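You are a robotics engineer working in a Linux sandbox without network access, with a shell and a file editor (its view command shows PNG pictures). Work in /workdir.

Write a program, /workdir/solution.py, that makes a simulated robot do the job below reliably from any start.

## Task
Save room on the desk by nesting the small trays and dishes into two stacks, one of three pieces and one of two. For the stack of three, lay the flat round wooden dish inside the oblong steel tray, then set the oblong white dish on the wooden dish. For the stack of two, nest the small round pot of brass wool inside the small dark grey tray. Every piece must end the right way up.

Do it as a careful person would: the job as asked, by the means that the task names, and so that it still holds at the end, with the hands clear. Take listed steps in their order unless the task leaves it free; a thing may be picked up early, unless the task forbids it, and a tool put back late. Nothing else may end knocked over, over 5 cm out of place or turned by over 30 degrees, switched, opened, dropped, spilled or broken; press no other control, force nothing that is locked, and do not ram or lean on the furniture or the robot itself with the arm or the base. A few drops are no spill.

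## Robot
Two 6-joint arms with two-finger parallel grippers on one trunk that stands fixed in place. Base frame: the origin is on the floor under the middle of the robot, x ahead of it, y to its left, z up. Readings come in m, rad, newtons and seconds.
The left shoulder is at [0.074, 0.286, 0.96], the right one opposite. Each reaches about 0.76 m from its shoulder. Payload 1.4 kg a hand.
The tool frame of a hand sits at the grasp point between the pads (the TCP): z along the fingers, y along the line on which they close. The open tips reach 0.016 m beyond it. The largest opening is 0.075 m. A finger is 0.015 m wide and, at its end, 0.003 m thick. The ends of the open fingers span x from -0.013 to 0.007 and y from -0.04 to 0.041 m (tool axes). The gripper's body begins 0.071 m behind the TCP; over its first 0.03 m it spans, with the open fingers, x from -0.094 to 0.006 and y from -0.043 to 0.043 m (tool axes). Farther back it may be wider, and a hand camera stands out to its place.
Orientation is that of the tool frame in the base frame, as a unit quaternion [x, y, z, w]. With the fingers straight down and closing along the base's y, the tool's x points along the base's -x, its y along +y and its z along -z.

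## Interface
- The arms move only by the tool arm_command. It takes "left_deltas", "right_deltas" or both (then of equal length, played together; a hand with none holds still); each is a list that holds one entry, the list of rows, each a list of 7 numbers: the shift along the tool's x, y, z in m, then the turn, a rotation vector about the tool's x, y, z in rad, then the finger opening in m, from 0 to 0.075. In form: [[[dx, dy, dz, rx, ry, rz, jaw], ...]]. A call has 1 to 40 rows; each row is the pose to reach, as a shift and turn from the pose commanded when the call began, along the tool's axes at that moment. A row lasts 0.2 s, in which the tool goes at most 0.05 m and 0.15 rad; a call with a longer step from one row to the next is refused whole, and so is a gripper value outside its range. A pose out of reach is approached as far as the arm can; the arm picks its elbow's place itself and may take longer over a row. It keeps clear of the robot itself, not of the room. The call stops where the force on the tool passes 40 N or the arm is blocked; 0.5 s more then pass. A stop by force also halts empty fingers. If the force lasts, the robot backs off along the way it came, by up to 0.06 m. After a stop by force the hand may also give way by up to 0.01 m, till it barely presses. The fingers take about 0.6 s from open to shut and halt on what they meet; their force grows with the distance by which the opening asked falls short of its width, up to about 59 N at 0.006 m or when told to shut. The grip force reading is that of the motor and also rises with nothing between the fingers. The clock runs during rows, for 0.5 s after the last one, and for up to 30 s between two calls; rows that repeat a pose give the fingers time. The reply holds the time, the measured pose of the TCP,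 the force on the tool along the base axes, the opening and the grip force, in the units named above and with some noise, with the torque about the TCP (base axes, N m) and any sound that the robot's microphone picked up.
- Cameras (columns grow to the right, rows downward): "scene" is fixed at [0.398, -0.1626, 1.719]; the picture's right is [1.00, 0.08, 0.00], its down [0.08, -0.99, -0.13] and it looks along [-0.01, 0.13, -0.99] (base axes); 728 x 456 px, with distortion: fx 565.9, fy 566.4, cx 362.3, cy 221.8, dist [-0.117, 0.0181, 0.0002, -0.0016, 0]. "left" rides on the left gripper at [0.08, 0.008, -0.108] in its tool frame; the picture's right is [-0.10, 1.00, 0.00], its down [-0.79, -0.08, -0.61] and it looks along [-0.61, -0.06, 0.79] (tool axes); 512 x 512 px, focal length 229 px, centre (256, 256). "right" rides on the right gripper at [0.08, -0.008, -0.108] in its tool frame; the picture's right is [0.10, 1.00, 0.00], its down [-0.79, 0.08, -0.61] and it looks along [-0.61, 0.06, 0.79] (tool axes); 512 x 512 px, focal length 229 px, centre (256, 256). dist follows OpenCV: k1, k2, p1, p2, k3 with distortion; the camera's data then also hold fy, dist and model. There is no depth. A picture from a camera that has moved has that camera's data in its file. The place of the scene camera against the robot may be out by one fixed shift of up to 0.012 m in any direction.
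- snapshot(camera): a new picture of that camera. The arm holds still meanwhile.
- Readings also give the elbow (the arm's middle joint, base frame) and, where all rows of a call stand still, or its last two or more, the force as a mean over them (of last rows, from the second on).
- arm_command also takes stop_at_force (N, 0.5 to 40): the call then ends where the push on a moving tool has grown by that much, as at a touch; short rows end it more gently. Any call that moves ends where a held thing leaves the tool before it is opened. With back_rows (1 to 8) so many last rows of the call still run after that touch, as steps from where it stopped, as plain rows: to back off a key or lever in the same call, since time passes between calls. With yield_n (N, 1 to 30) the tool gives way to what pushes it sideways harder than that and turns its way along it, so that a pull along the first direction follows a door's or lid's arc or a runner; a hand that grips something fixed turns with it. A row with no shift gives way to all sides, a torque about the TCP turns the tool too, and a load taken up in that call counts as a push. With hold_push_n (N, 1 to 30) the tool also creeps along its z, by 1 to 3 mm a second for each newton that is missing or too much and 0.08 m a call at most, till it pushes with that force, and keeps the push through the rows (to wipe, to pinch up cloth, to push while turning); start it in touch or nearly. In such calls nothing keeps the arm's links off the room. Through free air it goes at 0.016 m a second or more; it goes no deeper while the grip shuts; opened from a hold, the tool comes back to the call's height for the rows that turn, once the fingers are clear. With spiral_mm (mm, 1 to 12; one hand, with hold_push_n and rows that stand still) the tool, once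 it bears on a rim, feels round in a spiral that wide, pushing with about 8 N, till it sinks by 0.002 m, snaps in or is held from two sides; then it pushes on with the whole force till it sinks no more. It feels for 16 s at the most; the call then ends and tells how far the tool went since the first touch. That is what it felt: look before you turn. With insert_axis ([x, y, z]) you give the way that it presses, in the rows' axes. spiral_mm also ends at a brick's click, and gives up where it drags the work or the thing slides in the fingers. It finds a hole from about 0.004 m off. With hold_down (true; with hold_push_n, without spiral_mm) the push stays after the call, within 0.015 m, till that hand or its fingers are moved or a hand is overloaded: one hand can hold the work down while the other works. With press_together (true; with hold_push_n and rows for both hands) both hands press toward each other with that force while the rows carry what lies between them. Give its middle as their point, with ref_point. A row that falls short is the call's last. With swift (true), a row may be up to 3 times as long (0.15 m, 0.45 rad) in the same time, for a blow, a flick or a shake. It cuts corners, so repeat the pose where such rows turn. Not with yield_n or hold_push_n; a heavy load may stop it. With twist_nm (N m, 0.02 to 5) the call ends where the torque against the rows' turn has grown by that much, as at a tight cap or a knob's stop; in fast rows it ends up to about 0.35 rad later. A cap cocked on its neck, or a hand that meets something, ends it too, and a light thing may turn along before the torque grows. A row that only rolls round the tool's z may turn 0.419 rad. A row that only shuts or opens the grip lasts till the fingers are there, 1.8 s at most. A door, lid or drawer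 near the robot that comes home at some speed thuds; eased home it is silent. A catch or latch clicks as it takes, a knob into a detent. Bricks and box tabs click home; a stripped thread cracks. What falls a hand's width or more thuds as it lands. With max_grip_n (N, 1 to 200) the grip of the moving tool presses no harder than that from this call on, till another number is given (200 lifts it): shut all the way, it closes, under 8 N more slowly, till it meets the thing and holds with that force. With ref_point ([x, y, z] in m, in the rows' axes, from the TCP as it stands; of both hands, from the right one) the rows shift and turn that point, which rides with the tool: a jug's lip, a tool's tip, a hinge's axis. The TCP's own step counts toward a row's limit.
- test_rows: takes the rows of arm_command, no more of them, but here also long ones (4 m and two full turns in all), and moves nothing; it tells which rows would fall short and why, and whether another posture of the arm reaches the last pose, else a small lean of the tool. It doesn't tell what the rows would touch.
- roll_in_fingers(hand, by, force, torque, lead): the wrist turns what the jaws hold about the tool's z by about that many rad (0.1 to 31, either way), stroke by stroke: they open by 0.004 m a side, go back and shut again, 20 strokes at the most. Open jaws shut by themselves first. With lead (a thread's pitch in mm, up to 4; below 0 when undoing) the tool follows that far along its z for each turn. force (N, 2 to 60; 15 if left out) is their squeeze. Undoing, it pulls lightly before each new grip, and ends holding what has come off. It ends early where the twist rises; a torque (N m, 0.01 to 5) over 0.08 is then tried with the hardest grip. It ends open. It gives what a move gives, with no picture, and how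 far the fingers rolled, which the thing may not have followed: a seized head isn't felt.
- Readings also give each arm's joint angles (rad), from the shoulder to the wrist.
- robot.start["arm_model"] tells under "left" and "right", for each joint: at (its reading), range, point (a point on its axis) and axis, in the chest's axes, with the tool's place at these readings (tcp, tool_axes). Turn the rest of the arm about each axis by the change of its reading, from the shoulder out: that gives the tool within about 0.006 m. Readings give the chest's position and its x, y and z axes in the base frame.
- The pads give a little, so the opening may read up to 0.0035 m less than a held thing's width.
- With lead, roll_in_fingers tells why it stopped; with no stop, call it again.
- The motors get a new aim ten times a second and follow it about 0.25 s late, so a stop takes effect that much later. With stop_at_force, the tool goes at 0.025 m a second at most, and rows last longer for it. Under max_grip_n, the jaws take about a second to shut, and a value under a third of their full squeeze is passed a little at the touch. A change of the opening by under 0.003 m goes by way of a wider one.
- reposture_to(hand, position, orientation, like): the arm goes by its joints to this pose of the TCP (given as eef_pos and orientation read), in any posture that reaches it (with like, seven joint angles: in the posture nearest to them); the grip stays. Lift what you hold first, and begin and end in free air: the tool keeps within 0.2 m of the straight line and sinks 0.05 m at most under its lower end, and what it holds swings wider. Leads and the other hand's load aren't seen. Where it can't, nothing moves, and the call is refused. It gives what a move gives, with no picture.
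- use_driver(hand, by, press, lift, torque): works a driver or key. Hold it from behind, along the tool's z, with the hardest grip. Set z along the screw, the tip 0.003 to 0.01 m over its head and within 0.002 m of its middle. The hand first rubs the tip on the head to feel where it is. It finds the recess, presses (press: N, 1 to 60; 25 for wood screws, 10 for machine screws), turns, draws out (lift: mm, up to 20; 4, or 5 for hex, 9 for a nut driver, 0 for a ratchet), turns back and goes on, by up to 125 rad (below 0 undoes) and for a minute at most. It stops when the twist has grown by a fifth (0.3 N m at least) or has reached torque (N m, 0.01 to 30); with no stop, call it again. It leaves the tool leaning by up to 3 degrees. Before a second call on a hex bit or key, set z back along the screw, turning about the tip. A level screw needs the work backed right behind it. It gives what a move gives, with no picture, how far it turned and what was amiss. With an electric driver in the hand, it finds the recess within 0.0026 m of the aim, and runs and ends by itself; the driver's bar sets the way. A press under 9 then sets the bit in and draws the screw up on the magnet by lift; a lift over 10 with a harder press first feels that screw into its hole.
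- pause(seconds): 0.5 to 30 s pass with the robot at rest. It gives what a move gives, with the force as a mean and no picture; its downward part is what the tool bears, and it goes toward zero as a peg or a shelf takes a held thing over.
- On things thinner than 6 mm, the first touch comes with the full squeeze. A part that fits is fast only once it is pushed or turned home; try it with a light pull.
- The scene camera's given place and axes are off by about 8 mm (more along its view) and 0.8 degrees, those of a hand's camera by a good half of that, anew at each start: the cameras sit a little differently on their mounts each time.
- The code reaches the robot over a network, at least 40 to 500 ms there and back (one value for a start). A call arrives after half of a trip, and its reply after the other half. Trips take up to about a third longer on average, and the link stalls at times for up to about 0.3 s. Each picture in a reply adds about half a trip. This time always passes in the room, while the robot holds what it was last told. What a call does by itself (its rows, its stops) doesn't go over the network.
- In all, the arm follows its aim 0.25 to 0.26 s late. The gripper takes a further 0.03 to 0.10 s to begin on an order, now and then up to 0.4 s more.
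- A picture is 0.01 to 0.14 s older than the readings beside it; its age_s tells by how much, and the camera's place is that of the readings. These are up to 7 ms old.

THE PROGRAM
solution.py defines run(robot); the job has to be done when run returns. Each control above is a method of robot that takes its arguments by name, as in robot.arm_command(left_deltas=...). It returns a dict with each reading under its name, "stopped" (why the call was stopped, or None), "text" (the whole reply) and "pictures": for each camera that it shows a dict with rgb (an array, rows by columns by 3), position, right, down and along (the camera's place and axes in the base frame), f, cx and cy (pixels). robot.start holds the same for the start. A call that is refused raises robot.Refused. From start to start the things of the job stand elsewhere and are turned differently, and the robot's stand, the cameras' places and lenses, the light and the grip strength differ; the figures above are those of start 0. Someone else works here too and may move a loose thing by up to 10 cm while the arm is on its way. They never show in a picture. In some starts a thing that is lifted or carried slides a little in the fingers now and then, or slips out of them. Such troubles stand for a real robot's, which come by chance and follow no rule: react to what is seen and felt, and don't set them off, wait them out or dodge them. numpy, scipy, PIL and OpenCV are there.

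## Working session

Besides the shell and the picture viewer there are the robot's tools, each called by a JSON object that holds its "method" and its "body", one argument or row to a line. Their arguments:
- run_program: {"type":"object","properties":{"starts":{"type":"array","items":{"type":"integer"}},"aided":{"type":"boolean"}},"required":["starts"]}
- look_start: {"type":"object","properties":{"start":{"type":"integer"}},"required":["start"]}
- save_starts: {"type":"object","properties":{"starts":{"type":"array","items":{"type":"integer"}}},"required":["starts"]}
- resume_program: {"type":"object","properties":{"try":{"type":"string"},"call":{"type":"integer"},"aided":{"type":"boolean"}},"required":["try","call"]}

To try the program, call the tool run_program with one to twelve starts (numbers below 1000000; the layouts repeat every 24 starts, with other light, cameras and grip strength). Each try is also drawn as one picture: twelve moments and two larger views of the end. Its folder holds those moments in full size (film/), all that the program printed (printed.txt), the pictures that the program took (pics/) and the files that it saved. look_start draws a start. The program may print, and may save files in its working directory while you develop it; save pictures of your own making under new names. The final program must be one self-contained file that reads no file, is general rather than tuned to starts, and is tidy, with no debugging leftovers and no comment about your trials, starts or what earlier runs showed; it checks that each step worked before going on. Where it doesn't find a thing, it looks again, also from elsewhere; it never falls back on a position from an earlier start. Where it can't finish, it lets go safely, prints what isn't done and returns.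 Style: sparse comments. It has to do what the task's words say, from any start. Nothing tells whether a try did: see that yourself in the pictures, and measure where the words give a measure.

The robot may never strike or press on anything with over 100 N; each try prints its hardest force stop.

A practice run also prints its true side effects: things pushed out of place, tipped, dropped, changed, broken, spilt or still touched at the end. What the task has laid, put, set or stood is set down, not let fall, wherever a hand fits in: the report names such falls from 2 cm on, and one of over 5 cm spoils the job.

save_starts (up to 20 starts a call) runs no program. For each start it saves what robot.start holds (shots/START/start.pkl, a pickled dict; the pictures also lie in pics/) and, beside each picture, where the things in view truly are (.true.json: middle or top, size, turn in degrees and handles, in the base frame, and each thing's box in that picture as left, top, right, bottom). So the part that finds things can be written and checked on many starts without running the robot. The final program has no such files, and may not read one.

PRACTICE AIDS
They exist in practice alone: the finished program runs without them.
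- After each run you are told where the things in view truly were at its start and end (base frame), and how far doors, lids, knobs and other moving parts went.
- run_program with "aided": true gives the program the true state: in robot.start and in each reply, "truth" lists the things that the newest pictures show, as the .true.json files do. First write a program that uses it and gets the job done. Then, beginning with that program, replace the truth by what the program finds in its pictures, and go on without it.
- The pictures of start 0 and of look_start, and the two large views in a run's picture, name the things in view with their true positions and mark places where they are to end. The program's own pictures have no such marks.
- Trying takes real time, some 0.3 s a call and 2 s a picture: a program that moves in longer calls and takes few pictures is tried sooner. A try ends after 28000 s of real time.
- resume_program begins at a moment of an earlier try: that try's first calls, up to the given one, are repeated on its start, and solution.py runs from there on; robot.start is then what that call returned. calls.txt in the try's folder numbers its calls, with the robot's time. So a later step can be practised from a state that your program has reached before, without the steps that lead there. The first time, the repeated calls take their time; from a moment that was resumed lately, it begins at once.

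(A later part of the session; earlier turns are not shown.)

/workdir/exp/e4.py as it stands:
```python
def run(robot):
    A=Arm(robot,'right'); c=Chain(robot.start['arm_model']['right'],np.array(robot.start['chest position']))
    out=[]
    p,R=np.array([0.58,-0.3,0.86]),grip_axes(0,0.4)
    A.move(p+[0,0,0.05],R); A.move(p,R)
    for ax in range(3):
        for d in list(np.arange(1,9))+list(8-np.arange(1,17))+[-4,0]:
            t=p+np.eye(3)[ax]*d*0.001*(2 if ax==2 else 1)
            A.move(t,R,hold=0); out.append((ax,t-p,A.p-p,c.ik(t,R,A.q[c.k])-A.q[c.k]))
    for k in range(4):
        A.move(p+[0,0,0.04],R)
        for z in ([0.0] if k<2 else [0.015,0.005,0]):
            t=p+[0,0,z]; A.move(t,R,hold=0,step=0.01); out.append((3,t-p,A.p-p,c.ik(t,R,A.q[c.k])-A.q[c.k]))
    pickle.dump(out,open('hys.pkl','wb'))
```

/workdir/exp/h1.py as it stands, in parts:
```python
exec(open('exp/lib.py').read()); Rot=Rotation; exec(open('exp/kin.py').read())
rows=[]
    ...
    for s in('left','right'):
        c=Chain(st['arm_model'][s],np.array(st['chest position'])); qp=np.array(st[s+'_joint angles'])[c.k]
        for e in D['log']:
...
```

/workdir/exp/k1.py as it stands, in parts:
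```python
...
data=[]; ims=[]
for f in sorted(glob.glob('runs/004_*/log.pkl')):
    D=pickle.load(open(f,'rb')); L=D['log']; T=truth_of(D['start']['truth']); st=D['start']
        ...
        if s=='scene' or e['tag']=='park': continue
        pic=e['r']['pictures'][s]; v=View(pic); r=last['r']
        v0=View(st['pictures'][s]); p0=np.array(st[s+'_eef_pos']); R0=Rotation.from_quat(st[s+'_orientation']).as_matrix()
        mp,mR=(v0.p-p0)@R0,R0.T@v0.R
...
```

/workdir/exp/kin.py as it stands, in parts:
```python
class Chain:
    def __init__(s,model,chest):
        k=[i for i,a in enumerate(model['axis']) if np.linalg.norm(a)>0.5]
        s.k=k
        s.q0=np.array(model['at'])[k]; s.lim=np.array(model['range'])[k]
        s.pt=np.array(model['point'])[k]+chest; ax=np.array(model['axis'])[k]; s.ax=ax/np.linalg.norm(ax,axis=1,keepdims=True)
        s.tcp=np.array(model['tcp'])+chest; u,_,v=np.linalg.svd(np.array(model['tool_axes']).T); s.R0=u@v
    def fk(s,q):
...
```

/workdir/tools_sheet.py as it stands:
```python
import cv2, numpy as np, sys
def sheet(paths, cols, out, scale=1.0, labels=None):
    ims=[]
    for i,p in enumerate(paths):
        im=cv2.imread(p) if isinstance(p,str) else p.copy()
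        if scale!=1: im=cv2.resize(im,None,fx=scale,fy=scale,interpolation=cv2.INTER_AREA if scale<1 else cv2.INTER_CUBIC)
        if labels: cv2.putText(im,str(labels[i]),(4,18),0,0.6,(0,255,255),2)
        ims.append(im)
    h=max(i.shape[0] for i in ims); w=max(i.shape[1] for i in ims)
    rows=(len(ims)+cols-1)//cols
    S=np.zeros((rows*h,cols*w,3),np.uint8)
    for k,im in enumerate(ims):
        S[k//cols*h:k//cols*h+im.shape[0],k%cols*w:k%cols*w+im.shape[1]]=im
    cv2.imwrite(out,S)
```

```bash
cd /workdir; df -h . | tail -1; ls runs/005_start0/pics | head -8; cp -r parts parts_v0
cat > parts/p0_head.py <<'EOF'
"""Nest the wooden dish and the white dish in the steel tray, and the brass wool pot in the grey tray."""
from collections import namedtuple

import cv2
import numpy as np
from scipy.linalg import block_diag
from scipy.spatial.transform import Rotation

DESK = 0.75
UP = np.array([0.0, 0.0, 1.0])
OPEN = 0.075
EDGE_NOISE = 1.5

Shape = namedtuple("Shape", "name length width corner height wall floor")
SHAPES = {
    "wood": Shape("wooden dish", 0.058, 0.058, 0.029, 0.007, 0.0, 0.007),
    "pot": Shape("brass wool pot", 0.056, 0.056, 0.028, 0.020, 0.003, 0.003),
    "white": Shape("white dish", 0.125, 0.070, 0.012, 0.014, 0.003, 0.003),
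    "steel": Shape("steel tray", 0.130, 0.085, 0.007, 0.020, 0.003, 0.003),
    "grey": Shape("grey tray", 0.085, 0.075, 0.006, 0.014, 0.003, 0.003),
}


class Setback(Exception):
    """A step did not work out; the job goes on from a fresh look."""


def rot(vector):
    return Rotation.from_rotvec(vector).as_matrix()


def rotvec(matrix):
    return Rotation.from_matrix(matrix).as_rotvec()


def nearest_rotation(matrix):
    u, _, vt = np.linalg.svd(matrix)
    return u @ vt


def ramp(value, low, high):
    return np.clip((value - low) / (high - low), 0, 1)


def wrap(angle, period=2 * np.pi):
    return (angle + period / 2) % period - period / 2


class Pose:
    def __init__(self, p, R):
        self.p, self.R = np.array(p, float), R

    def __matmul__(self, other):
        return Pose(self.place(other.p), self.R @ other.R)

    def place(self, points):
        return points @ self.R.T + self.p

    def inverse(self):
        return Pose(-self.p @ self.R, self.R.T)

    def moved(self, twist):
        return Pose(self.p + twist[:3], rot(twist[3:]) @ self.R)

    def raised(self, height):
        return Pose(self.p + height * UP, self.R)

    def twist_to(self, other):
        return np.r_[other.p - self.p, rotvec(other.R @ self.R.T)]

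    @property
    def yaw(self):
        return np.arctan2(self.R[1, 0], self.R[0, 0])

    @property
    def lean(self):
        return np.arccos(np.clip(self.R[2, 2], -1, 1))


def upright(x, y, z, yaw):
    return Pose([x, y, z], rot(UP * yaw))


def twist_at(offset):
    """Maps a twist about a point to the same twist about a point this far from it."""
    return np.block([[np.eye(3), np.cross(np.eye(3), -offset)], [np.zeros((3, 3)), np.eye(3)]])


def is_round(kind):
    return SHAPES[kind].length == SHAPES[kind].width


def outline_distance(kind, x, y):
    """Signed distance from a piece's outline, in its own axes."""
    s = SHAPES[kind]
    a, b = np.abs(x) - s.length / 2 + s.corner, np.abs(y) - s.width / 2 + s.corner
    return np.hypot(np.maximum(a, 0), np.maximum(b, 0)) + np.minimum(np.maximum(a, b), 0) - s.corner


def rim_of(s):
    a, b = s.length / 2 - s.corner, s.width / 2 - s.corner
    points, normals = [], []
    for quarter, (half, other) in enumerate([(a, b), (b, a)] * 2):
        count = int(round(2 * other / 0.004))
        side = [(half, other * ((2 * i + 1) / count - 1), 0.0) for i in range(count)]
        count = max(2, int(round(s.corner * np.pi / 2 / 0.003)))
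        side += [(half, other, (i + 0.5) / count * np.pi / 2) for i in range(count)]
        x, y, angle = np.array(side).T
        normal, turn = np.c_[np.cos(angle), np.sin(angle), 0 * angle], rot(UP * quarter * np.pi / 2)
        points.append((np.c_[x, y, 0 * x + s.height] + s.corner * normal) @ turn.T)
        normals.append(normal @ turn.T)
    return np.concatenate(points), np.concatenate(normals)


RIMS = {kind: rim_of(shape) for kind, shape in SHAPES.items()}


def outline(kind, pose, eye=None):
    """Points of a piece's visible outline and their outward normals; its pose is that of its underside."""
    points, normals = RIMS[kind][0].copy(), RIMS[kind][1]
    if eye is not None and not SHAPES[kind].wall:
        points[((pose.inverse().place(eye) - points) * normals).sum(1) > 0, 2] = 0
    return pose.place(points), normals @ pose.R.T


def hull(kind, pose):
    return pose.place(np.r_[RIMS[kind][0], RIMS[kind][0] * [1, 1, 0]])
EOF
cat > parts/p1_vision.py <<'EOF'


class View:
    """A picture with its camera."""

    def __init__(self, picture):
        self.log = np.log(picture["rgb"].astype(np.float32) + 15)
        axes = np.array([picture["right"], picture["down"], picture["along"]], float).T
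        self.pose = Pose(picture["position"], nearest_rotation(axes))
        self.f = np.array([picture["f"], picture.get("fy", picture["f"])])
        self.c = np.array([picture["cx"], picture["cy"]])
        self.dist = picture.get("dist")
        self.free = np.ones(self.log.shape[:2], np.float32)
        self.desk = None

    def pixels(self, local):
        xy = local[..., :2] / np.maximum(local[..., 2:], 1e-3)
        if self.dist is not None:
            k1, k2, p1, p2, k3 = self.dist
            x, y = xy[..., :1], xy[..., 1:]
            r2 = np.minimum(x * x + y * y, 3.0)
            xy = xy * (1 + k1 * r2 + k2 * r2 ** 2 + k3 * r2 ** 3) + np.concatenate(
                [2 * p1 * x * y + p2 * (r2 + 2 * x * x), p1 * (r2 + 2 * y * y) + 2 * p2 * x * y], -1)
        return xy * self.f + self.c - 0.5

    def project(self, points):
        return self.pixels((points - self.pose.p) @ self.pose.R)

    def sample(self, uv, mask=1):
        uv = np.clip(uv, -1e4, 1e4).astype(np.float32)
        colour = cv2.remap(self.log, uv, None, cv2.INTER_LINEAR, borderMode=cv2.BORDER_REPLICATE)
        return colour, cv2.remap(self.free * mask, uv, None, cv2.INTER_LINEAR) > 0.99

    def top_down(self, centre, half, z, step, mask=1):
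        n = int(half / step)
        grid = np.arange(-n, n + 1) * step
        x, y = np.meshgrid(centre[0] + grid, centre[1] + grid)
        points = np.dstack([x, y, np.full_like(x, z)])
        return (points, *self.sample(self.project(points), mask))

    def shadow(self, points, grow=2):
        """A mask that is 0 where these points' hull hides what lies behind."""
        mask = np.ones_like(self.free)
        corners = cv2.convexHull(np.clip(self.project(points), -4000, 4000).round().astype(np.int32))
        cv2.fillConvexPoly(mask, corners, 0)
        cv2.polylines(mask, [corners], True, 0, 2 * grow + 1)
        return mask

    def find_desk_colour(self):
        _, colour, seen = self.top_down((0.5, 0.05), 0.3, DESK, 0.004)
        colour = colour[seen]
        dull = colour[np.ptp(colour, axis=1) < 0.25]
        self.desk = np.median(dull if len(dull) > 50 else self.log.reshape(-1, 3), axis=0)


def contrast(kind, colour):
    """The channel in which a piece's outline stands out."""
    return colour @ np.array([1.6, -0.5, -0.6] if kind == "wood" else [0.33, 0.34, 0.33], np.float32)


def looks_like(kind, colour):
    """How well a colour, taken against the desk's, suits the inside of a piece."""
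    r, g, b = np.moveaxis(colour, -1, 0)
    light = (r + g + b) / 3
    if kind == "wood":
        return ramp(r - g, 0.12, 0.24) * ramp(r - g, 0.65, 0.5) * ramp((r - g) - (g - b), -0.06, 0.04)
    if kind == "pot":
        return ramp(g - b, 0.2, 0.45) * ramp((g - b) - (r - g), 0.05, 0.2) * ramp(light, 1.0, 0.7)
    if kind == "white":
        return ramp(light, 0.45, 0.7) * ramp(r - b, 0.2, 0.1)
    if kind == "grey":
        return ramp(light, -0.6, -0.35) * ramp(light, 0.7, 0.45) * ramp(r - b, 0.4, 0.25)
    return ramp(light, -0.45, -0.2) * ramp(g - b, 0.4, 0.25)


Match = namedtuple("Match", "score pose scale")


def search(view, kind, centre, radius, yaws=None, scales=(1.0,), mask=1, coloured=True, step=0.0015):
    """The best match of an upright piece within a radius, at the centre's height."""
    s = SHAPES[kind]
    size = np.hypot(s.length, s.width) / 2 * max(scales) + 0.004
    points, colour, seen = view.top_down(centre, radius + size, centre[2] + s.height, step, mask)
    gy, gx = np.gradient(cv2.GaussianBlur(contrast(kind, colour), (0, 0), 0.0008 / step))
    valid = cv2.erode(seen.astype(np.uint8), np.ones((3, 3), np.uint8))
    thin = kind in ("grey", "steel", "pot")
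    norm = 1 / (np.hypot(gx, gy) + (12 if thin else 30) * step)
    edges = -(np.gradient(gx * norm * valid, axis=1) + np.gradient(gy * norm * valid, axis=0)).astype(np.float32)
    inside = looks_like(kind, cv2.GaussianBlur(colour, (0, 0), 0.002 / step) - view.desk) if coloured else 1.0
    inside = np.where(seen, inside, 0.7).astype(np.float32)
    near = np.hypot(points[..., 0] - centre[0], points[..., 1] - centre[1]) <= radius
    x, y = np.meshgrid(*[np.arange(-int(size / step), int(size / step) + 1) * step] * 2)
    if is_round(kind):
        yaws = [0.0]
    elif yaws is None:
        yaws = np.radians(np.arange(0, 180, 3))
    best = Match(-1.0, None, 1.0)
    for scale in scales:
        for yaw in yaws:
            c, sn = np.cos(yaw) / scale, np.sin(yaw) / scale
            d = outline_distance(kind, c * x + sn * y, c * y - sn * x) * scale
            band = ramp(d, step / 2, -step / 2) - thin * ramp(d + s.wall, step / 2, -step / 2)
            band /= np.hypot(*np.gradient(band)).sum()
            core = d < -0.009
            score = cv2.filter2D(edges, -1, band) * cv2.filter2D(inside, -1, core / core.sum()) * near
            i = np.unravel_index(np.argmax(score), score.shape)
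            if score[i] > best.score:
                best = Match(float(score[i]), upright(*points[i][:2], centre[2], yaw), scale)
    return best


def find_edges(view, kind, pose, reach, mask):
    """For each outline point in view: the point, where its edge is seen, the direction across it, its strength."""
    points, normals = outline(kind, pose, view.pose.p)
    uv = view.project(points)
    along = view.project(points + 1e-3 * np.cross(pose.R[:, 2], normals)) - uv
    along /= np.linalg.norm(along, axis=1, keepdims=True) + 1e-9
    across = np.c_[along[:, 1], -along[:, 0]]
    scale = ((uv - view.project(points - normals * 1e-3)) * across).sum(1) * 1e3
    across *= np.where(scale < 0, -1, 1)[:, None]
    shifts = np.arange(-reach - 0.5, reach + 0.51, 0.5)
    seen = np.ones(len(uv), bool)

    def strip(offset):
        line = uv[:, None] + across[:, None] * (shifts + np.reshape(offset, (-1, 1)))[..., None]
        colour, free = view.sample(np.hstack([line + side * along[:, None] for side in (-1.5, 0, 1.5)]), mask)
        seen[:] &= free.all(1)
        return contrast(kind, colour).reshape(len(uv), 3, -1).mean(1)

    def step(offset):
        rise = strip(offset - 1) - strip(offset + 1)
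        return rise / (np.abs(rise) + 0.25)

    if SHAPES[kind].wall:
        width = np.abs(scale) * SHAPES[kind].wall
        spare = np.maximum(0, 0.8 - width) / 2
        share = 0.7 if kind == "white" else 0.5
        response = share * step(spare) - (1 - share) * step(-width - spare)
    else:
        response = step(0.0)
    rows = np.arange(len(uv))
    i = 1 + np.argmax((response * np.exp(-0.3 * (shifts / reach) ** 2))[:, 1:-1], axis=1)
    low, peak, high = response[rows, i - 1], response[rows, i], response[rows, i + 1]
    shift = shifts[i] + 0.5 * np.clip((high - low) / np.maximum(2 * (2 * peak - low - high), 1e-6), -1, 1)
    strength = np.where(peak >= np.maximum(low, high), ramp(peak, 0.04, 0.25), 0)
    return points[seen], (uv + across * shift[:, None])[seen], across[seen], strength[seen]


Fit = namedtuple("Fit", "twist information evidence quality")


def fit(view, poses, prior, matches, masks):
    """Fit twists of the camera and of each piece to the picture, starting from their coarse matches.

    The picture's cost of twists z is z.information.z - 2 evidence.z; quality is the share of each
    piece's visible outline that lies on an edge.
    """
    start, twist, stiffness = view.pose, np.zeros(len(prior)), np.linalg.inv(prior)
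    guesses = {kind: view.project(m.pose.place(RIMS[kind][0] * [m.scale, m.scale, 1])) for kind, m in matches.items()}
    for reach in (0, 0, 0, 5, 4, 3, 2.5, 2, 2):
        view.pose = start.moved(twist[:6])
        terms, quality = [], {}
        for i, kind in enumerate(poses, 1):
            pose = poses[kind].moved(twist[6 * i:6 * i + 6])
            if reach:
                points, target, across, strength = find_edges(view, kind, pose, reach, masks[kind])
            else:
                points, target = np.repeat(outline(kind, pose)[0], 2, axis=0), np.repeat(guesses[kind], 2, axis=0)
                across, strength = np.tile(np.eye(2), (len(points) // 2, 1)), np.full(len(points), 0.1)
            uv = view.project(points)
            slope = np.stack([((view.project(points + 1e-5 * e) - uv) * across).sum(1) for e in np.eye(3)], 1) * 1e5
            rows = np.zeros((len(points), len(prior)))
            rows[:, :6] = -np.c_[slope, np.cross(points - view.pose.p, slope)]
            rows[:, 6 * i:6 * i + 6] = np.c_[slope, np.cross(points - pose.p, slope)]
            miss = ((target - uv) * across).sum(1)
            terms.append((rows, miss + rows @ twist, strength))
            quality[kind] = (strength * (np.abs(miss) < 1.2)).sum() / max(len(points), 0.3 * len(RIMS[kind][0]))
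        rows, seen, strength = map(np.concatenate, zip(*terms))
        for _ in range(4):
            weight = strength / (1 + ((seen - rows @ twist) / (0.35 * reach or 1e3)) ** 2) ** 2 / EDGE_NOISE ** 2
            information, evidence = rows.T @ (rows * weight[:, None]), rows.T @ (weight * seen)
            twist = np.linalg.solve(information + stiffness, evidence)
    view.pose = start
    return Fit(twist, information, evidence, quality)
EOF
rm parts/p2_track.py
cat > parts/p2_arm.py <<'EOF'


# One finger in tool axes, with y counted outward from its inner face.
FINGER_EDGES = (((0.006, 0.0020, 0.016), (0.006, 0.0071, -0.0123), 8),
                ((0.006, 0.0071, -0.0123), (0.006, 0.0187, -0.04), 16),
                ((0.006, 0.0004, 0.016), (-0.0073, 0.0004, 0.016), 2),
                ((-0.0073, 0.0004, 0.016), (-0.027, 0.0004, -0.010), 14),
                ((-0.027, 0.0004, -0.010), (-0.0357, 0.0004, -0.025), 6))
FINGER_HULLS = (np.array([[0.006, 0, 0.016], [-0.007, 0, 0.016], [0.006, 0.002, 0.016], [0.006, 0.007, -0.012],
                          [0.006, 0, -0.06], [-0.06, 0, -0.05]]),
                np.array([[0.006, 0.007, -0.012], [0.006, 0.023, -0.046], [0.006, 0.027, -0.06], [0.006, 0, -0.06],
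                          [-0.03, 0, -0.012]]))
PALM = np.array([[x, y, z] for x in (0.008, -0.09) for y in (-0.062, 0.062) for z in (-0.056, -0.1)])
TIPS = np.array([[0.006, 0, 0.016], [-0.007, 0, 0.016]])
PAD = np.array([0, 0, 0.012])


def both_fingers(points, opening):
    return [(np.array(points) + [0, opening / 2, 0]) * [1, side, 1] for side in (1, -1)]


def hand_axes(yaw, tilt):
    """Fingers down, then tilted toward the heading yaw; they close across that heading."""
    return rot(UP * yaw) @ rot([0, np.pi - tilt, 0])


def edge_tensor(view):
    gy, gx = np.gradient(cv2.GaussianBlur(view.log, (0, 0), 0.7), axis=(0, 1))
    tensor = np.dstack([(gx * gx).mean(2), (gx * gy).mean(2), (gy * gy).mean(2)])
    return tensor / (tensor[..., :1] + tensor[..., 2:] + 0.04 ** 2)


def find_mount(view, tensor, nominal):
    """The camera's pose in the tool frame, from the open fingers' edges, which stay put in all its pictures."""
    shares = [(np.arange(n)[:, None] + 0.7) / (n + 0.4) for _, _, n in FINGER_EDGES]
    points, ahead = (np.concatenate(both_fingers(np.concatenate(
        [np.add(a, np.subtract(b, a) * (t + extra)) for (a, b, _), t in zip(FINGER_EDGES, shares)]), OPEN))
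        for extra in (0, 0.01))

    def project(local, twist):
        return view.pixels((local - nominal.p - twist[..., None, :3]) @ (rot(twist.reshape(-1, 6)[0, 3:]) @ nominal.R))

    def normals(twist):
        along = project(ahead, twist) - project(points, twist)
        return along[..., ::-1] * [-1, 1] / np.linalg.norm(along, axis=-1, keepdims=True)

    def response(uv, n):
        t = cv2.remap(tensor, uv.astype(np.float32), None, cv2.INTER_LINEAR)
        return t[..., 0] * n[..., 0] ** 2 + 2 * t[..., 1] * n[..., 0] * n[..., 1] + t[..., 2] * n[..., 1] ** 2

    grid = np.arange(-0.015, 0.0151, 0.001)
    twists = np.stack(np.meshgrid(grid, grid, grid, 0, 0, 0), -1).reshape(-1, 6)
    twist = twists[np.argmax(response(project(points, twists), normals(twists)).mean(1))]
    stiffness = np.diag(np.repeat([0.005, 0.005], 3) ** -2.0)
    for reach in (3, 2, 1.5, 1.5, 1.5):
        uv, n = project(points, twist), normals(twist)
        shifts = np.arange(-reach - 1, reach + 1.01, 0.25)
        strength = np.maximum(response(uv[:, None] + n[:, None] * shifts[:, None], n[:, None]), 1e-3)
        strength /= 1.02 - strength
        weight = strength ** 3 * np.exp(-0.5 * (shifts / reach) ** 2)
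        miss = weight @ shifts / weight.sum(1)
        rows = np.stack([((project(points, twist + 1e-5 * e) - uv) * n).sum(1) for e in np.eye(6)], 1) * 1e5
        weight = np.minimum(strength.max(1), 1) ** 2 / (0.5 + miss ** 2)
        twist = twist + np.linalg.solve(stiffness + rows.T @ (rows * weight[:, None]),
                                        rows.T @ (weight * miss) - stiffness @ twist)
    return nominal.moved(twist)


class Arm:
    """One arm. Its poses are true ones: the readings, corrected by the errors that its camera reveals."""

    ERROR_SPREAD = np.r_[[0.03] * 6, [0.004] * 3, [0.03] * 3, [0.004] * 3]  # joints, tool shift and turn, base
    PLAY = np.array([0.003, 0.010, 0.005, 0.005, 0.005, 0.004])

    def __init__(self, robot, side):
        self.robot, self.side = robot, side
        model, chest = robot.start["arm_model"][side], np.array(robot.start["chest position"])
        self.real = np.linalg.norm(model["axis"], axis=1) > 0.5
        self.rest, self.limits, self.points, axes = (np.array(model[key])[self.real]
                                                     for key in ("at", "range", "point", "axis"))
        self.points += chest
        self.axes = axes / np.linalg.norm(axes, axis=1, keepdims=True)
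        self.rest_pose = Pose(model["tcp"] + chest, nearest_rotation(np.array(model["tool_axes"]).T))
        self.error = np.zeros(len(self.ERROR_SPREAD))
        self.read(robot.start)
        self.aim, self.sag, self.play, self.jaw = self.q, np.zeros(6), self.PLAY.copy(), OPEN
        view = View(robot.start["pictures"][side])
        self.mount = self.nominal_mount = self.reading.inverse() @ view.pose
        self.finger_edges = [edge_tensor(view)]
        self.held, self.grip = None, None

    def read(self, reply):
        def value(name):
            return np.array(reply[f"{self.side}_{name}"], float)

        self.reading = Pose(value("eef_pos"), Rotation.from_quat(value("orientation")).as_matrix())
        self.q, self.opening = value("joint angles")[self.real], float(value("opening"))

    def chain(self, q):
        """The tool's pose, and each joint's place and axis."""
        link, points, axes = Pose(np.zeros(3), np.eye(3)), [], []
        for point, axis, turn in zip(self.points, self.axes, rot(self.axes * (q - self.rest)[:, None])):
            points.append(link.place(point))
            axes.append(link.R @ axis)
            link = link @ Pose(point - turn @ point, turn)
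        return link @ self.rest_pose, np.array(points), np.array(axes)

    def true_pose(self, q):
        """The tool's true pose at these joint readings."""
        slip = self.chain(self.q)[0].inverse() @ self.reading
        pose = self.chain(q + self.error[:6])[0] @ slip @ Pose(self.error[6:9], rot(self.error[9:12]))
        return Pose(pose.p + self.error[12:], pose.R)

    @property
    def pose(self):
        return self.true_pose(self.q)

    def error_effect(self):
        """The tool's twist for a change of each error."""
        tool, points, axes = self.chain(self.q + self.error[:6])
        return np.hstack([np.r_[np.cross(axes, tool.p - points).T, axes.T], block_diag(tool.R, tool.R), np.eye(6, 3)])

    def joints_for(self, target, margin=0.04):
        """Joint readings that put the tool at a pose, or None where it is out of reach."""
        offset = self.chain(self.q + self.error[:6])[0].inverse() @ Pose(self.pose.p - self.error[12:], self.pose.R)
        goal = Pose(target.p - self.error[12:], target.R) @ offset.inverse()
        low, high = self.limits[:, 0] + margin, self.limits[:, 1] - margin
        low[2] = 0.3 + 2 * margin
        q = self.rest.copy()
        for _ in range(40):
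            tool, points, axes = self.chain(q + self.error[:6])
            miss = tool.twist_to(goal) * [1, 1, 1, 0.2, 0.2, 0.2]
            if np.linalg.norm(miss) < 5e-5:
                return q
            slope = np.r_[np.cross(axes, tool.p - points).T, 0.2 * axes.T]
            step = np.linalg.solve(slope.T @ slope + 1e-5 * np.eye(6), slope.T @ miss)
            before, q = q, np.clip(q + step * min(1, 0.5 / np.abs(step).max()), low, high)
            if np.abs(q - before).max() < 1e-5:
                break
        return None

    def command(self, rows, **options):
        reply = self.robot.arm_command(**{self.side + "_deltas": [np.array(rows).tolist()]}, **options)
        self.read(reply)
        return reply["stopped"]

    def move(self, target, step=0.03, free=True):
        """Go straight to a pose, aiming past it by the joints' play; in free air, learn that play."""
        goal = self.joints_for(target, margin=0.0)
        if goal is None:
            raise Setback("a pose is out of reach")
        way = np.clip((goal - self.q) / 0.004, -1, 1)
        aim = goal + self.sag + self.play * way
        start, end = self.chain(self.aim)[0], self.chain(aim)[0]
        path = np.r_[(end.p - start.p) @ start.R, rotvec(start.R.T @ end.R)]
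        count = min(int(max(np.linalg.norm(path[:3]) / step, np.linalg.norm(path[3:]) / 0.1)) + 1, 39)
        stopped = self.command([[*path * min(i / count, 1), self.jaw] for i in range(1, count + 2)])
        self.aim, miss = aim, goal - self.q
        if stopped or (free and np.abs(miss).max() > 0.04):
            self.aim = self.q + self.sag
        elif free:
            self.sag = self.sag + 0.4 * miss
            self.play = np.clip(self.play + 0.25 * miss * way, 0.3 * self.PLAY, 2 * self.PLAY)
        return not stopped

    def settle(self, target, sideways=0.001, height=0.003, tries=6):
        for _ in range(tries):
            self.move(target, step=0.01)
            miss = self.pose.twist_to(target)
            if np.hypot(*miss[:2]) < sideways and abs(miss[2]) < height:
                return True
        return False

    def set_jaw(self, opening):
        self.jaw = opening
        self.command([[0] * 6 + [opening]] * 2)

    def view(self):
        view = View(self.robot.snapshot(camera=self.side)["pictures"][self.side])
        self.reading = view.pose @ self.nominal_mount.inverse()
        if self.opening > OPEN - 0.001 and len(self.finger_edges) < 12:
            self.finger_edges.append(edge_tensor(view))
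            before, self.mount = self.mount, find_mount(view, np.mean(self.finger_edges, 0), self.nominal_mount)
            if self.error.any():
                self.error[6:9] += before.p - self.mount.p
                self.error[9:12] += rotvec(before.R @ self.mount.R.T)
        view.pose = self.pose @ self.mount
        for part in [PALM] + [f for points in FINGER_HULLS for f in both_fingers(points, self.opening)]:
            view.free *= view.shadow(self.pose.place(part))
        return view

    def links(self):
        """Rough hulls of the arm, which hide the desk from above."""
        tool, points, _ = self.chain(self.q)
        box = np.array([[x, y, z] for x in (-1, 1) for y in (-1, 1) for z in (-1, 1)])
        bones = [np.r_[a + 0.04 * box, b + 0.04 * box] for a, b in zip(points[1:], points[2:])]
        return bones + [tool.place(box * [0.11, 0.06, 0.055] + [0.01, 0, -0.115]),
                        tool.place(box * [0.03, 0.06, 0.04] + [-0.015, 0, -0.02])]
EOF
cat > exp/lib.py <<'EOF'
import sys,json,pickle,glob,time,os; sys.path.insert(0,'.')
from tools_sheet import sheet
for f in sorted(glob.glob('parts/p*.py')): exec(compile(open(f).read(),f,'exec'))
np.set_printoptions(precision=3,suppress=True,linewidth=200)
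NAMES={'wood':'small wooden dish','steel':'steel rod tray','white':'weighing dish','pot':'brass wool tip cleaner','grey':'small grey tray'}
def truth_of(things):
    T={t['name']:t for t in things}
    return {k:np.array([*T[n]['centre'][:2],np.radians(T[n]['yaw'])]) for k,n in NAMES.items() if n in T}
class Fake:
    def __init__(s,start): s.start=start
EOF
cat > exp/f4.py <<'EOF'
exec(open('exp/lib.py').read())
for f in sorted(glob.glob('runs/004_*/log.pkl')):
    D=pickle.load(open(f,'rb')); L=D['log']
    for s in('left','right'):
        a=Arm(Fake(D['start']),s); pics=[e['r']['pictures'][s] for e in L if e['kind']=='snap' and e['cam']==s]
        T=[a.finger_edges[0]]+[edge_tensor(View(p)) for p in pics]; v=View(pics[0])
        t=time.time(); ref=find_mount(v,np.mean(T,0),a.nominal_mount); t=time.time()-t
        print(f[5:16],s,len(T),(ref.p-a.nominal_mount.p)*1e3,['%.1f'%(1e3*np.linalg.norm(find_mount(v,np.mean(T[:n],0),a.nominal_mount).place(ref.inverse().place(TIPS[0]))-TIPS[0])) for n in (1,2,3,4,5,6,8)],round(t,2))
EOF
python exp/f4.py
```

```text
/dev/vda        252G  1.9G   80G   3% /
000_left.json
000_left.png
000_right.json
000_right.png
000_scene.json
000_scene.png
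003_right.json
003_right.png
004_start1/ left 18 [-4.548 -5.275  7.814] ['0.4', '0.2', '0.1', '0.1', '0.2', '0.1', '0.1'] 0.99
004_start1/ right 18 [-0.487 -6.667 -4.797] ['0.2', '0.2', '0.1', '0.1', '0.1', '0.2', '0.1'] 0.62
004_start16 left 18 [-12.178   2.133   2.316] ['0.2', '0.1', '0.1', '0.2', '0.2', '0.1', '0.2'] 0.73
004_start16 right 14 [-2.584 -0.85  -2.001] ['0.5', '0.5', '0.5', '0.5', '0.3', '0.4', '0.2'] 0.59
004_start2/ left 18 [-0.897  2.624 -1.569] ['0.2', '0.1', '0.2', '0.1', '0.1', '0.1', '0.1'] 0.66
004_start2/ right 18 [ 3.256 -2.12  -6.79 ] ['0.5', '0.5', '0.4', '0.2', '0.2', '0.2', '0.1'] 0.65
004_start22 left 18 [-7.664  5.942  0.808] ['0.3', '0.2', '0.2', '0.2', '0.1', '0.1', '0.2'] 0.78
004_start22 right 18 [ 5.976 -2.087 -3.02 ] ['0.2', '0.2', '0.1', '0.1', '0.1', '0.2', '0.1'] 0.61
004_start4/ left 18 [-1.389 -1.602 -4.247] ['0.4', '0.4', '0.4', '0.4', '0.5', '0.4', '0.5'] 0.9
004_start4/ right 18 [ 1.52   5.53  -4.561] ['0.8', '0.7', '0.5', '0.3', '0.2', '0.1', '0.1'] 0.84
004_start6/ left 18 [-1.578  1.733  2.119] ['0.2', '0.1', '0.1', '0.1', '0.1', '0.1', '0.1'] 0.74
004_start6/ right 10 [  6.997   2.937 -11.92 ] ['0.4', '0.3', '0.2', '0.2', '0.2', '0.1', '0.0'] 0.71
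```

```bash
cd /workdir; python - <<'EOF'
s=open('parts/p2_arm.py').read()
old=s[s.index("        if self.opening > OPEN - 0.001 and len"):s.index("        view.pose = self.pose @ self.mount")]
s=s.replace(old,"""        if self.opening > OPEN - 0.001 and len(self.finger_edges) < 5:
            self.finger_edges.append(edge_tensor(view))
            self.mount = find_mount(view, np.mean(self.finger_edges, 0), self.nominal_mount)
""")
open('parts/p2_arm.py','w').write(s)
EOF
cat > parts/p3_track.py <<'EOF'


def variance(*spreads):
    return np.diag(np.concatenate(spreads) ** 2)


class Tracker:
    """One Kalman filter over the errors of both arms, of the scene camera and of each piece's pose."""

    SLID = variance([0.02, 0.02, 0.0002, 0.002, 0.002, 0.2])
    LOOSE = variance([0.006] * 3, [0.08] * 3)
    LEEWAY = variance([0.004, 0.004, 0.001, 0.01, 0.01, 0.05])
    JITTER = variance([0.0004] * 3, [0.002] * 3)

    def __init__(self, robot, arms):
        self.robot, self.arms = robot, arms
        blocks = {side: variance(arm.ERROR_SPREAD) for side, arm in arms.items()}
        blocks["scene"] = variance([0.009, 0.009, 0.012], [0.012] * 3)
        blocks.update({kind: self.SLID for kind in SHAPES})
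        ends = np.cumsum([len(block) for block in blocks.values()])
        self.slots = {name: slice(end - len(blocks[name]), end) for name, end in zip(blocks, ends)}
        self.cov = block_diag(*blocks.values())
        self.scene_error = np.zeros(6)
        self.poses = {}

    def holder(self, kind):
        return next((arm for arm in self.arms.values() if arm.held == kind), None)

    def pose(self, kind):
        arm = self.holder(kind)
        return arm.pose @ arm.grip if arm else self.poses[kind]

    def put(self, kind, pose, cov):
        slot = self.slots[kind]
        self.poses[kind], self.cov[slot], self.cov[:, slot] = pose, 0, 0
        self.cov[slot, slot] = cov

    def view(self, camera):
        if camera == "scene":
            view = View(self.robot.snapshot(camera="scene")["pictures"]["scene"])
            view.pose = view.pose.moved(self.scene_error)
        else:
            view = self.arms[camera].view()
        for side, arm in self.arms.items():
            for link in arm.links() if camera == "scene" else []:
                view.free *= view.shadow(link)
        view.find_desk_colour()
        return view

    def mask(self, view, kind):
        """Leaves out what the other pieces hide of this one."""
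        mask, top = 1, self.pose(kind).p[2] + SHAPES[kind].height
        for other in self.poses:
            pose = self.pose(other)
            around = outline_distance(other, *pose.inverse().place(self.pose(kind).p)[:2]) < 0
            below = self.pose(kind).p[2] > pose.p[2]
            corners = hull(other, pose)
            ahead = ((corners - view.pose.p) @ view.pose.R[:, 2]).min() > 0.01
            if other != kind and ahead and corners[:, 2].max() > top and not (around and below):
                mask = mask * view.shadow(corners, 1)
        return mask

    def share_in_view(self, view, kind, mask):
        points = outline(kind, self.pose(kind))[0]
        rays = points - view.pose.p
        steep = -rays[:, 2] > 0.25 * np.linalg.norm(rays, axis=1)
        return (view.sample(view.project(points)[None], mask)[1][0] & steep & (rays @ view.pose.R[:, 2] > 0.02)).mean()

    def effects(self, camera, view, kinds):
        """The twists of the camera and of these pieces for a change of the state, and their covariance."""
        effects, jitter = np.zeros((6 + 6 * len(kinds), len(self.cov))), np.eye(6 + 6 * len(kinds))
        arm = self.arms.get(camera)
        effects[:6, self.slots[camera]] = twist_at(view.pose.p - arm.pose.p) @ arm.error_effect() if arm else np.eye(6)
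        for i, kind in enumerate(kinds, 1):
            rows, holder = slice(6 * i, 6 * i + 6), self.holder(kind)
            effects[rows, self.slots[kind]] = np.eye(6)
            if holder:
                reach = self.pose(kind).p - holder.pose.p
                effects[rows, self.slots[holder.side]] = twist_at(reach) @ holder.error_effect()
        return effects, effects @ self.cov @ effects.T + jitter @ block_diag(*[self.JITTER] * (1 + len(kinds)))

    def match_nearby(self, camera, view, kind, mask):
        pose = self.pose(kind)
        ray = pose.p - view.pose.p
        relative = np.c_[-twist_at(ray), np.eye(6)]
        spread = np.sqrt(np.diag(relative @ self.effects(camera, view, [kind])[1] @ relative.T))
        radius = min(0.04, 0.01 + 3 * spread[:2].max() + 2 * spread[2] * np.hypot(*ray[:2]) / -ray[2])
        turns, sizes = min(int(spread[5] / 0.015) + 1, 4), min(int(2.2 * spread[2] / -ray[2] / 0.03 + 0.5), 3)
        return search(view, kind, pose.p, radius, pose.yaw + 0.045 * np.arange(-turns, turns + 1),
                      1 + 0.03 * np.arange(-sizes, sizes + 1), mask)

    def measure(self, camera, view, matches, masks):
        """Fit the matched pieces, leaving out those that the picture does not bear out."""
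        while matches:
            poses = {kind: self.pose(kind) for kind in matches}
            prior = self.effects(camera, view, list(matches))[1] + block_diag(0 * self.LEEWAY, *[self.LEEWAY] * len(poses))
            result = fit(view, poses, prior, matches, masks)
            good = [kind for kind in matches if result.quality[kind] > (0.35 if kind == "wood" else 0.45)]
            if len(good) == len(matches):
                return result
            matches = {kind: matches[kind] for kind in good}
        return None

    def absorb(self, camera, view, result):
        kinds = list(result.quality)

        def agreement(extra=0):
            prior = self.effects(camera, view, kinds)[1] + extra
            return result.evidence @ np.linalg.solve(result.information + np.linalg.inv(prior), result.evidence)

        for _ in kinds:
            gain, kind, cov = max(((agreement(block_diag(0 * cov, *[cov * (k == kind) for k in kinds])) - toll, kind, cov)
                                   for kind in kinds for cov, toll in ((self.SLID, 16), (self.LOOSE + self.SLID, 45))),
                                  key=lambda option: option[0])
            if gain < agreement():
                break
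            self.cov[self.slots[kind], self.slots[kind]] += cov
        effects, prior = self.effects(camera, view, kinds)
        after = np.linalg.inv(result.information + np.linalg.inv(prior))
        gain = self.cov @ effects.T @ np.linalg.inv(prior)
        change = gain @ after @ result.evidence
        self.cov = self.cov - gain @ (prior - after) @ gain.T
        self.cov = (self.cov + self.cov.T) / 2
        self.scene_error += change[self.slots["scene"]]
        for kind in self.poses:
            arm = self.holder(kind)
            if arm:
                arm.grip = arm.pose.inverse() @ self.pose(kind).moved(change[self.slots[kind]])
            else:
                self.poses[kind] = self.poses[kind].moved(change[self.slots[kind]])
        for side, arm in self.arms.items():
            arm.error += change[self.slots[side]]

    def aligned(self, kind, match):
        """The match, turned to the nearest of the yaws at which the piece looks the same."""
        yaw = self.pose(kind).yaw
        turn = 0 if is_round(kind) else wrap(match.pose.yaw - yaw, np.pi)
        return match._replace(pose=upright(*match.pose.p, yaw + turn))

    def look(self, camera, wanted=()):
        """Take a picture, update all estimates and return the pieces seen; wanted ones are sought farther off too."""
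        view = self.view(camera)
        masks = {kind: self.mask(view, kind) for kind in self.poses}
        matches = {}
        for kind in self.poses:
            if self.holder(kind):
                self.put(kind, self.pose(kind), self.LOOSE / 4)
            share = self.share_in_view(view, kind, masks[kind])
            near = camera == "scene" or np.linalg.norm(self.pose(kind).p - view.pose.p) < 0.45
            if near and share > (0.25 if kind in wanted else 0.6):
                match = self.match_nearby(camera, view, kind, masks[kind])
                if match.score > 0.2 * share:
                    matches[kind] = self.aligned(kind, match)
        result = self.measure(camera, view, matches, masks)
        seen = list(result.quality) if result else []
        if result:
            self.absorb(camera, view, result)
            view.pose = view.pose.moved(result.twist[:6])
        for kind in SHAPES:
            if kind in wanted and kind not in seen and not self.holder(kind) and self.seek(camera, view, kind, seen):
                seen.append(kind)
        return seen

    def seek(self, camera, view, kind, seen):
        """Search widely for a piece on the desk, away from the pieces already seen."""
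        before, cov = self.poses.get(kind), self.cov.copy()
        wide = camera == "scene" or before is None
        centre, radius = ([0.47, -0.03], 0.38) if wide else (before.p[:2], 0.125)
        mask = 1
        for other in seen:
            mask = mask * view.shadow(hull(other, self.pose(other)), 0)
        match = search(view, kind, np.r_[centre, DESK], radius, mask=mask)
        if match.score > 0.25:
            self.put(kind, match.pose, self.SLID)
            result = self.measure(camera, view, {kind: match}, {kind: mask})
            if result:
                self.absorb(camera, view, result)
                view.pose = view.pose.moved(result.twist[:6])
                return True
        self.cov = cov
        self.poses.pop(kind, None)
        if before is not None:
            self.poses[kind] = before
        return False
EOF
cat > exp/t2.py <<'EOF'
exec(open('exp/lib.py').read())
_abs=Tracker.absorb
Q={}
def absorb(s,c,v,r): Q.update(r.quality); _abs(s,c,v,r)
Tracker.absorb=absorb
for f in sys.argv[1:]:
    D=pickle.load(open(f+'/log.pkl','rb')); L=D['log']; rb=Fake(D['start']); T=truth_of(D['start']['truth'])
    arms={s:Arm(rb,s) for s in('left','right')}; tr=Tracker(rb,arms); print(f)
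    for e in L:
        if e['kind']=='move':
            for a in arms.values(): a.read(e['r'])
            continue
        rb.snapshot=lambda camera: e['r']; T.update(truth_of(e['r']['truth'])); Q.clear()
        w=list(SHAPES) if e['cam']=='scene' else [k for k in SHAPES if k in e['tag'] and k in tr.poses]
        t=time.time(); seen=tr.look(e['cam'],w)
        print(e['cam'][0],e['tag'][:9].ljust(9),'%.1fs'%(time.time()-t),' '.join('%s %.2f(%.0f,%.0f,%.0f%s)'%(k[:2],Q[k],*((tr.pose(k).p-[*T[k][:2],DESK])*1e3),'' if is_round(k) else ',%.1f'%np.degrees(wrap(tr.pose(k).yaw-T[k][2],np.pi))) for k in seen),'MISS' if set(w)-set(seen) else '')
EOF
python exp/t2.py runs/004_start1 runs/004_start22
```

```text
runs/004_start1
s scene     7.6s wo 0.62(14,-1,0) po 0.82(12,2,0) wh 0.92(10,3,-0,0.4) st 0.72(13,4,-0,0.6) gr 0.74(15,2,0,0.4) 
r park      1.0s  
r pot       1.6s po 0.92(9,0,0) wh 0.95(8,2,-0,0.8) st 0.97(8,3,0,1.2) gr 0.92(8,3,-0,0.3) 
r pot       0.9s po 0.79(8,-0,0) wh 0.97(8,2,-0,0.9) st 0.97(7,3,0,1.2) gr 0.90(7,3,-0,0.3) 
r pot       0.7s po 0.50(8,-1,0) wh 0.94(7,2,-0,1.0) gr 0.90(6,2,-0,0.5) 
r pot       0.1s po 0.92(8,-2,0) wh 0.92(7,1,-0,1.0) st 0.93(7,1,0,1.3) gr 0.89(6,2,-0,0.6) 
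r wood      0.1s wo 0.75(-2,-1,0) gr 0.96(-3,-1,-0,0.1) 
r wood      0.0s wo 0.60(-2,-1,0) 
r wood      0.0s wo 0.75(-2,-2,-0) 
r wood      0.0s wo 0.73(-2,-2,-0) gr 0.83(-3,-1,-0,0.3) 
r grey      0.1s gr 0.86(-3,-2,-0,0.3) 
r grey      0.0s gr 0.84(-4,-1,0,0.2) 
r grey      0.0s gr 0.90(-4,-2,0,0.3) 
r grey      0.0s gr 0.84(-4,-1,0,0.2) 
r steel     0.0s st 0.91(-1,-1,0,0.5) 
r steel     0.0s st 0.84(-1,1,0,0.5) 
r steel     0.1s st 0.91(-1,0,0,0.4) 
r steel     0.0s st 0.91(-1,0,0,0.4) 
l park      1.2s wh 0.96(0,1,-0,0.5) 
l white     1.0s wh 0.74(2,2,-0,0.2) st 0.95(1,-1,0,0.2) 
l white     1.0s wh 0.92(2,2,0,0.1) 
l white     0.7s wh 0.82(2,2,0,0.1) 
l white     0.1s wh 0.89(2,2,0,0.1) st 0.94(1,0,0,0.2) 
l white     0.1s wh 0.68(1,2,0,0.1) st 0.97(0,1,0,0.2) 
l white     0.0s wh 0.94(1,2,0,0.1) 
l white     0.0s wh 0.73(1,2,0,0.2) 
l white     0.0s wh 0.57(1,2,0,0.2) 
l steel     0.1s st 0.86(-1,-0,0,0.1) gr 0.93(-3,0,-0,0.0) 
l steel     0.1s st 0.89(-1,-1,0,-0.0) gr 0.99(-2,0,-0,-0.0) 
l steel     0.1s st 0.81(-1,0,0,-0.0) gr 0.95(-3,1,-0,0.0) 
l steel     0.1s st 0.90(-1,0,0,-0.1) gr 0.98(-2,1,-0,-0.0) 
l steel     0.1s wo 0.48(-2,1,0) st 0.85(-1,0,0,-0.0) gr 0.94(-2,1,-0,0.0) 
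l steel     0.1s st 0.65(-1,0,0,-0.0) gr 0.98(-2,1,-0,0.0) 
l steel     0.1s wo 0.45(-2,1,0) st 0.79(-1,0,0,0.0) 
l steel     0.1s wo 0.52(-2,1,-0) st 0.75(-1,0,0,0.0) gr 0.96(-2,1,-0,0.1) 
s scene     0.2s wo 0.72(-2,2,-0) po 0.81(-0,1,0) wh 0.89(1,4,0,-0.1) st 0.71(-1,1,0,0.0) gr 0.77(-2,2,-0,0.1) 
runs/004_start22
s scene     7.9s wo 0.78(-13,6,0) po 0.97(-14,6,0) wh 0.93(-16,5,0,0.5) st 0.91(-15,7,-0,0.8) gr 0.97(-14,7,-0,-0.0) 
r park      0.9s  
r pot       1.3s wo 0.60(-9,6,-0) po 0.97(-11,7,0) st 0.91(-12,7,-0,0.7) gr 0.95(-11,7,0,-0.2) 
r pot       0.8s wo 0.57(-8,6,-0) po 0.80(-11,6,0) st 0.84(-11,6,-0,0.7) gr 0.88(-11,7,0,-0.2) 
r pot       0.9s wo 0.60(-7,6,-0) st 0.85(-10,7,-0,0.8) po 0.87(-11,6,0) 
r pot       0.1s wo 0.47(-7,6,-0) po 0.87(-10,7,0) st 0.92(-10,7,-0,0.8) gr 0.84(-10,8,0,-0.2) 
r wood      0.1s wo 0.65(-11,5,0) po 0.91(-12,3,0) gr 0.80(-13,5,0,-0.1) 
r wood      0.0s wo 0.70(-10,5,-0) gr 0.90(-12,6,0,-0.2) 
r wood      0.0s wo 0.58(-10,6,-0) gr 0.88(-12,7,0,-0.1) 
r wood      0.1s wo 0.67(-10,6,-0) po 0.98(-12,4,0) gr 0.91(-12,6,0,-0.1) 
r grey      0.1s st 0.96(-14,6,-0,0.7) gr 0.88(-13,7,-0,-0.2) 
r grey      0.1s po 0.74(-14,5,0) st 0.94(-15,6,-0,0.7) gr 0.91(-14,7,-0,-0.2) 
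r grey      0.1s st 0.93(-15,6,-0,0.8) gr 0.73(-14,7,-0,-0.2) 
r grey      0.1s st 0.94(-15,6,-0,0.8) gr 0.90(-14,7,-0,-0.2) 
r steel     0.1s st 0.90(-15,6,-0,0.7) gr 0.96(-14,7,-0,-0.2) 
r steel     0.1s st 0.89(-15,6,-0,0.7) gr 0.99(-14,7,-0,-0.1) 
r steel     0.1s st 0.87(-15,6,-0,0.6) gr 0.96(-14,7,-0,-0.1) 
r steel     0.1s st 0.96(-15,6,-0,0.6) gr 0.94(-14,7,-0,-0.1) 
l park      0.7s  
l white     1.6s wh 0.98(-10,3,0,-0.2) st 0.97(-12,4,-0,0.4) 
l white     0.8s wh 0.95(-10,3,0,-0.2) st 0.93(-12,4,-0,0.4) gr 0.93(-11,5,-0,-0.3) 
l white     0.7s wh 0.92(-10,3,0,-0.1) 
l white     0.1s wh 0.79(-10,3,0,-0.2) st 0.96(-11,4,-0,0.4) 
l white     0.1s po 0.97(-10,3,0) wh 0.90(-9,3,0,-0.3) st 0.85(-11,4,-0,0.3) 
l white     0.1s po 0.93(-10,3,0) wh 0.86(-9,3,0,-0.4) 
l white     0.1s po 0.90(-10,3,0) wh 0.77(-8,3,-0,-0.4) 
l white     0.1s po 1.00(-10,3,0) wh 0.93(-8,3,-0,-0.4) 
l steel     0.2s po 0.96(-9,2,0) st 0.95(-8,3,-0,0.1) gr 0.99(-9,3,-0,-0.6) 
l steel     0.1s po 0.88(-8,2,0) st 0.85(-8,2,-0,0.1) gr 1.00(-8,3,-0,-0.7) 
l steel     0.1s st 0.86(-7,2,-0,0.0) 
l steel     0.1s po 0.84(-8,2,0) st 0.93(-7,2,-0,0.1) gr 0.97(-8,2,-0,-0.7) 
l steel     0.1s wo 0.37(-7,1,0) po 0.98(-7,1,-0) st 0.81(-7,2,-0,0.1) gr 0.96(-7,2,-0,-0.7) 
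l steel     0.1s po 0.82(-7,0,0) st 0.78(-7,1,-0,0.0) gr 0.93(-7,1,-0,-0.7) 
l steel     0.2s po 0.81(-7,0,0) st 0.72(-6,1,-0,0.0) gr 0.95(-7,1,-0,-0.7) 
l steel     0.1s wo 0.48(-7,0,0) po 0.94(-7,0,-0) st 0.77(-6,1,-0,-0.0) gr 0.91(-7,1,-0,-0.7) 
s scene     0.1s wo 0.70(-7,0,0) po 0.90(-7,0,-0) wh 0.95(-5,2,0,-0.6) st 0.92(-6,1,-0,0.0) gr 0.97(-7,1,-0,-0.7) 
```

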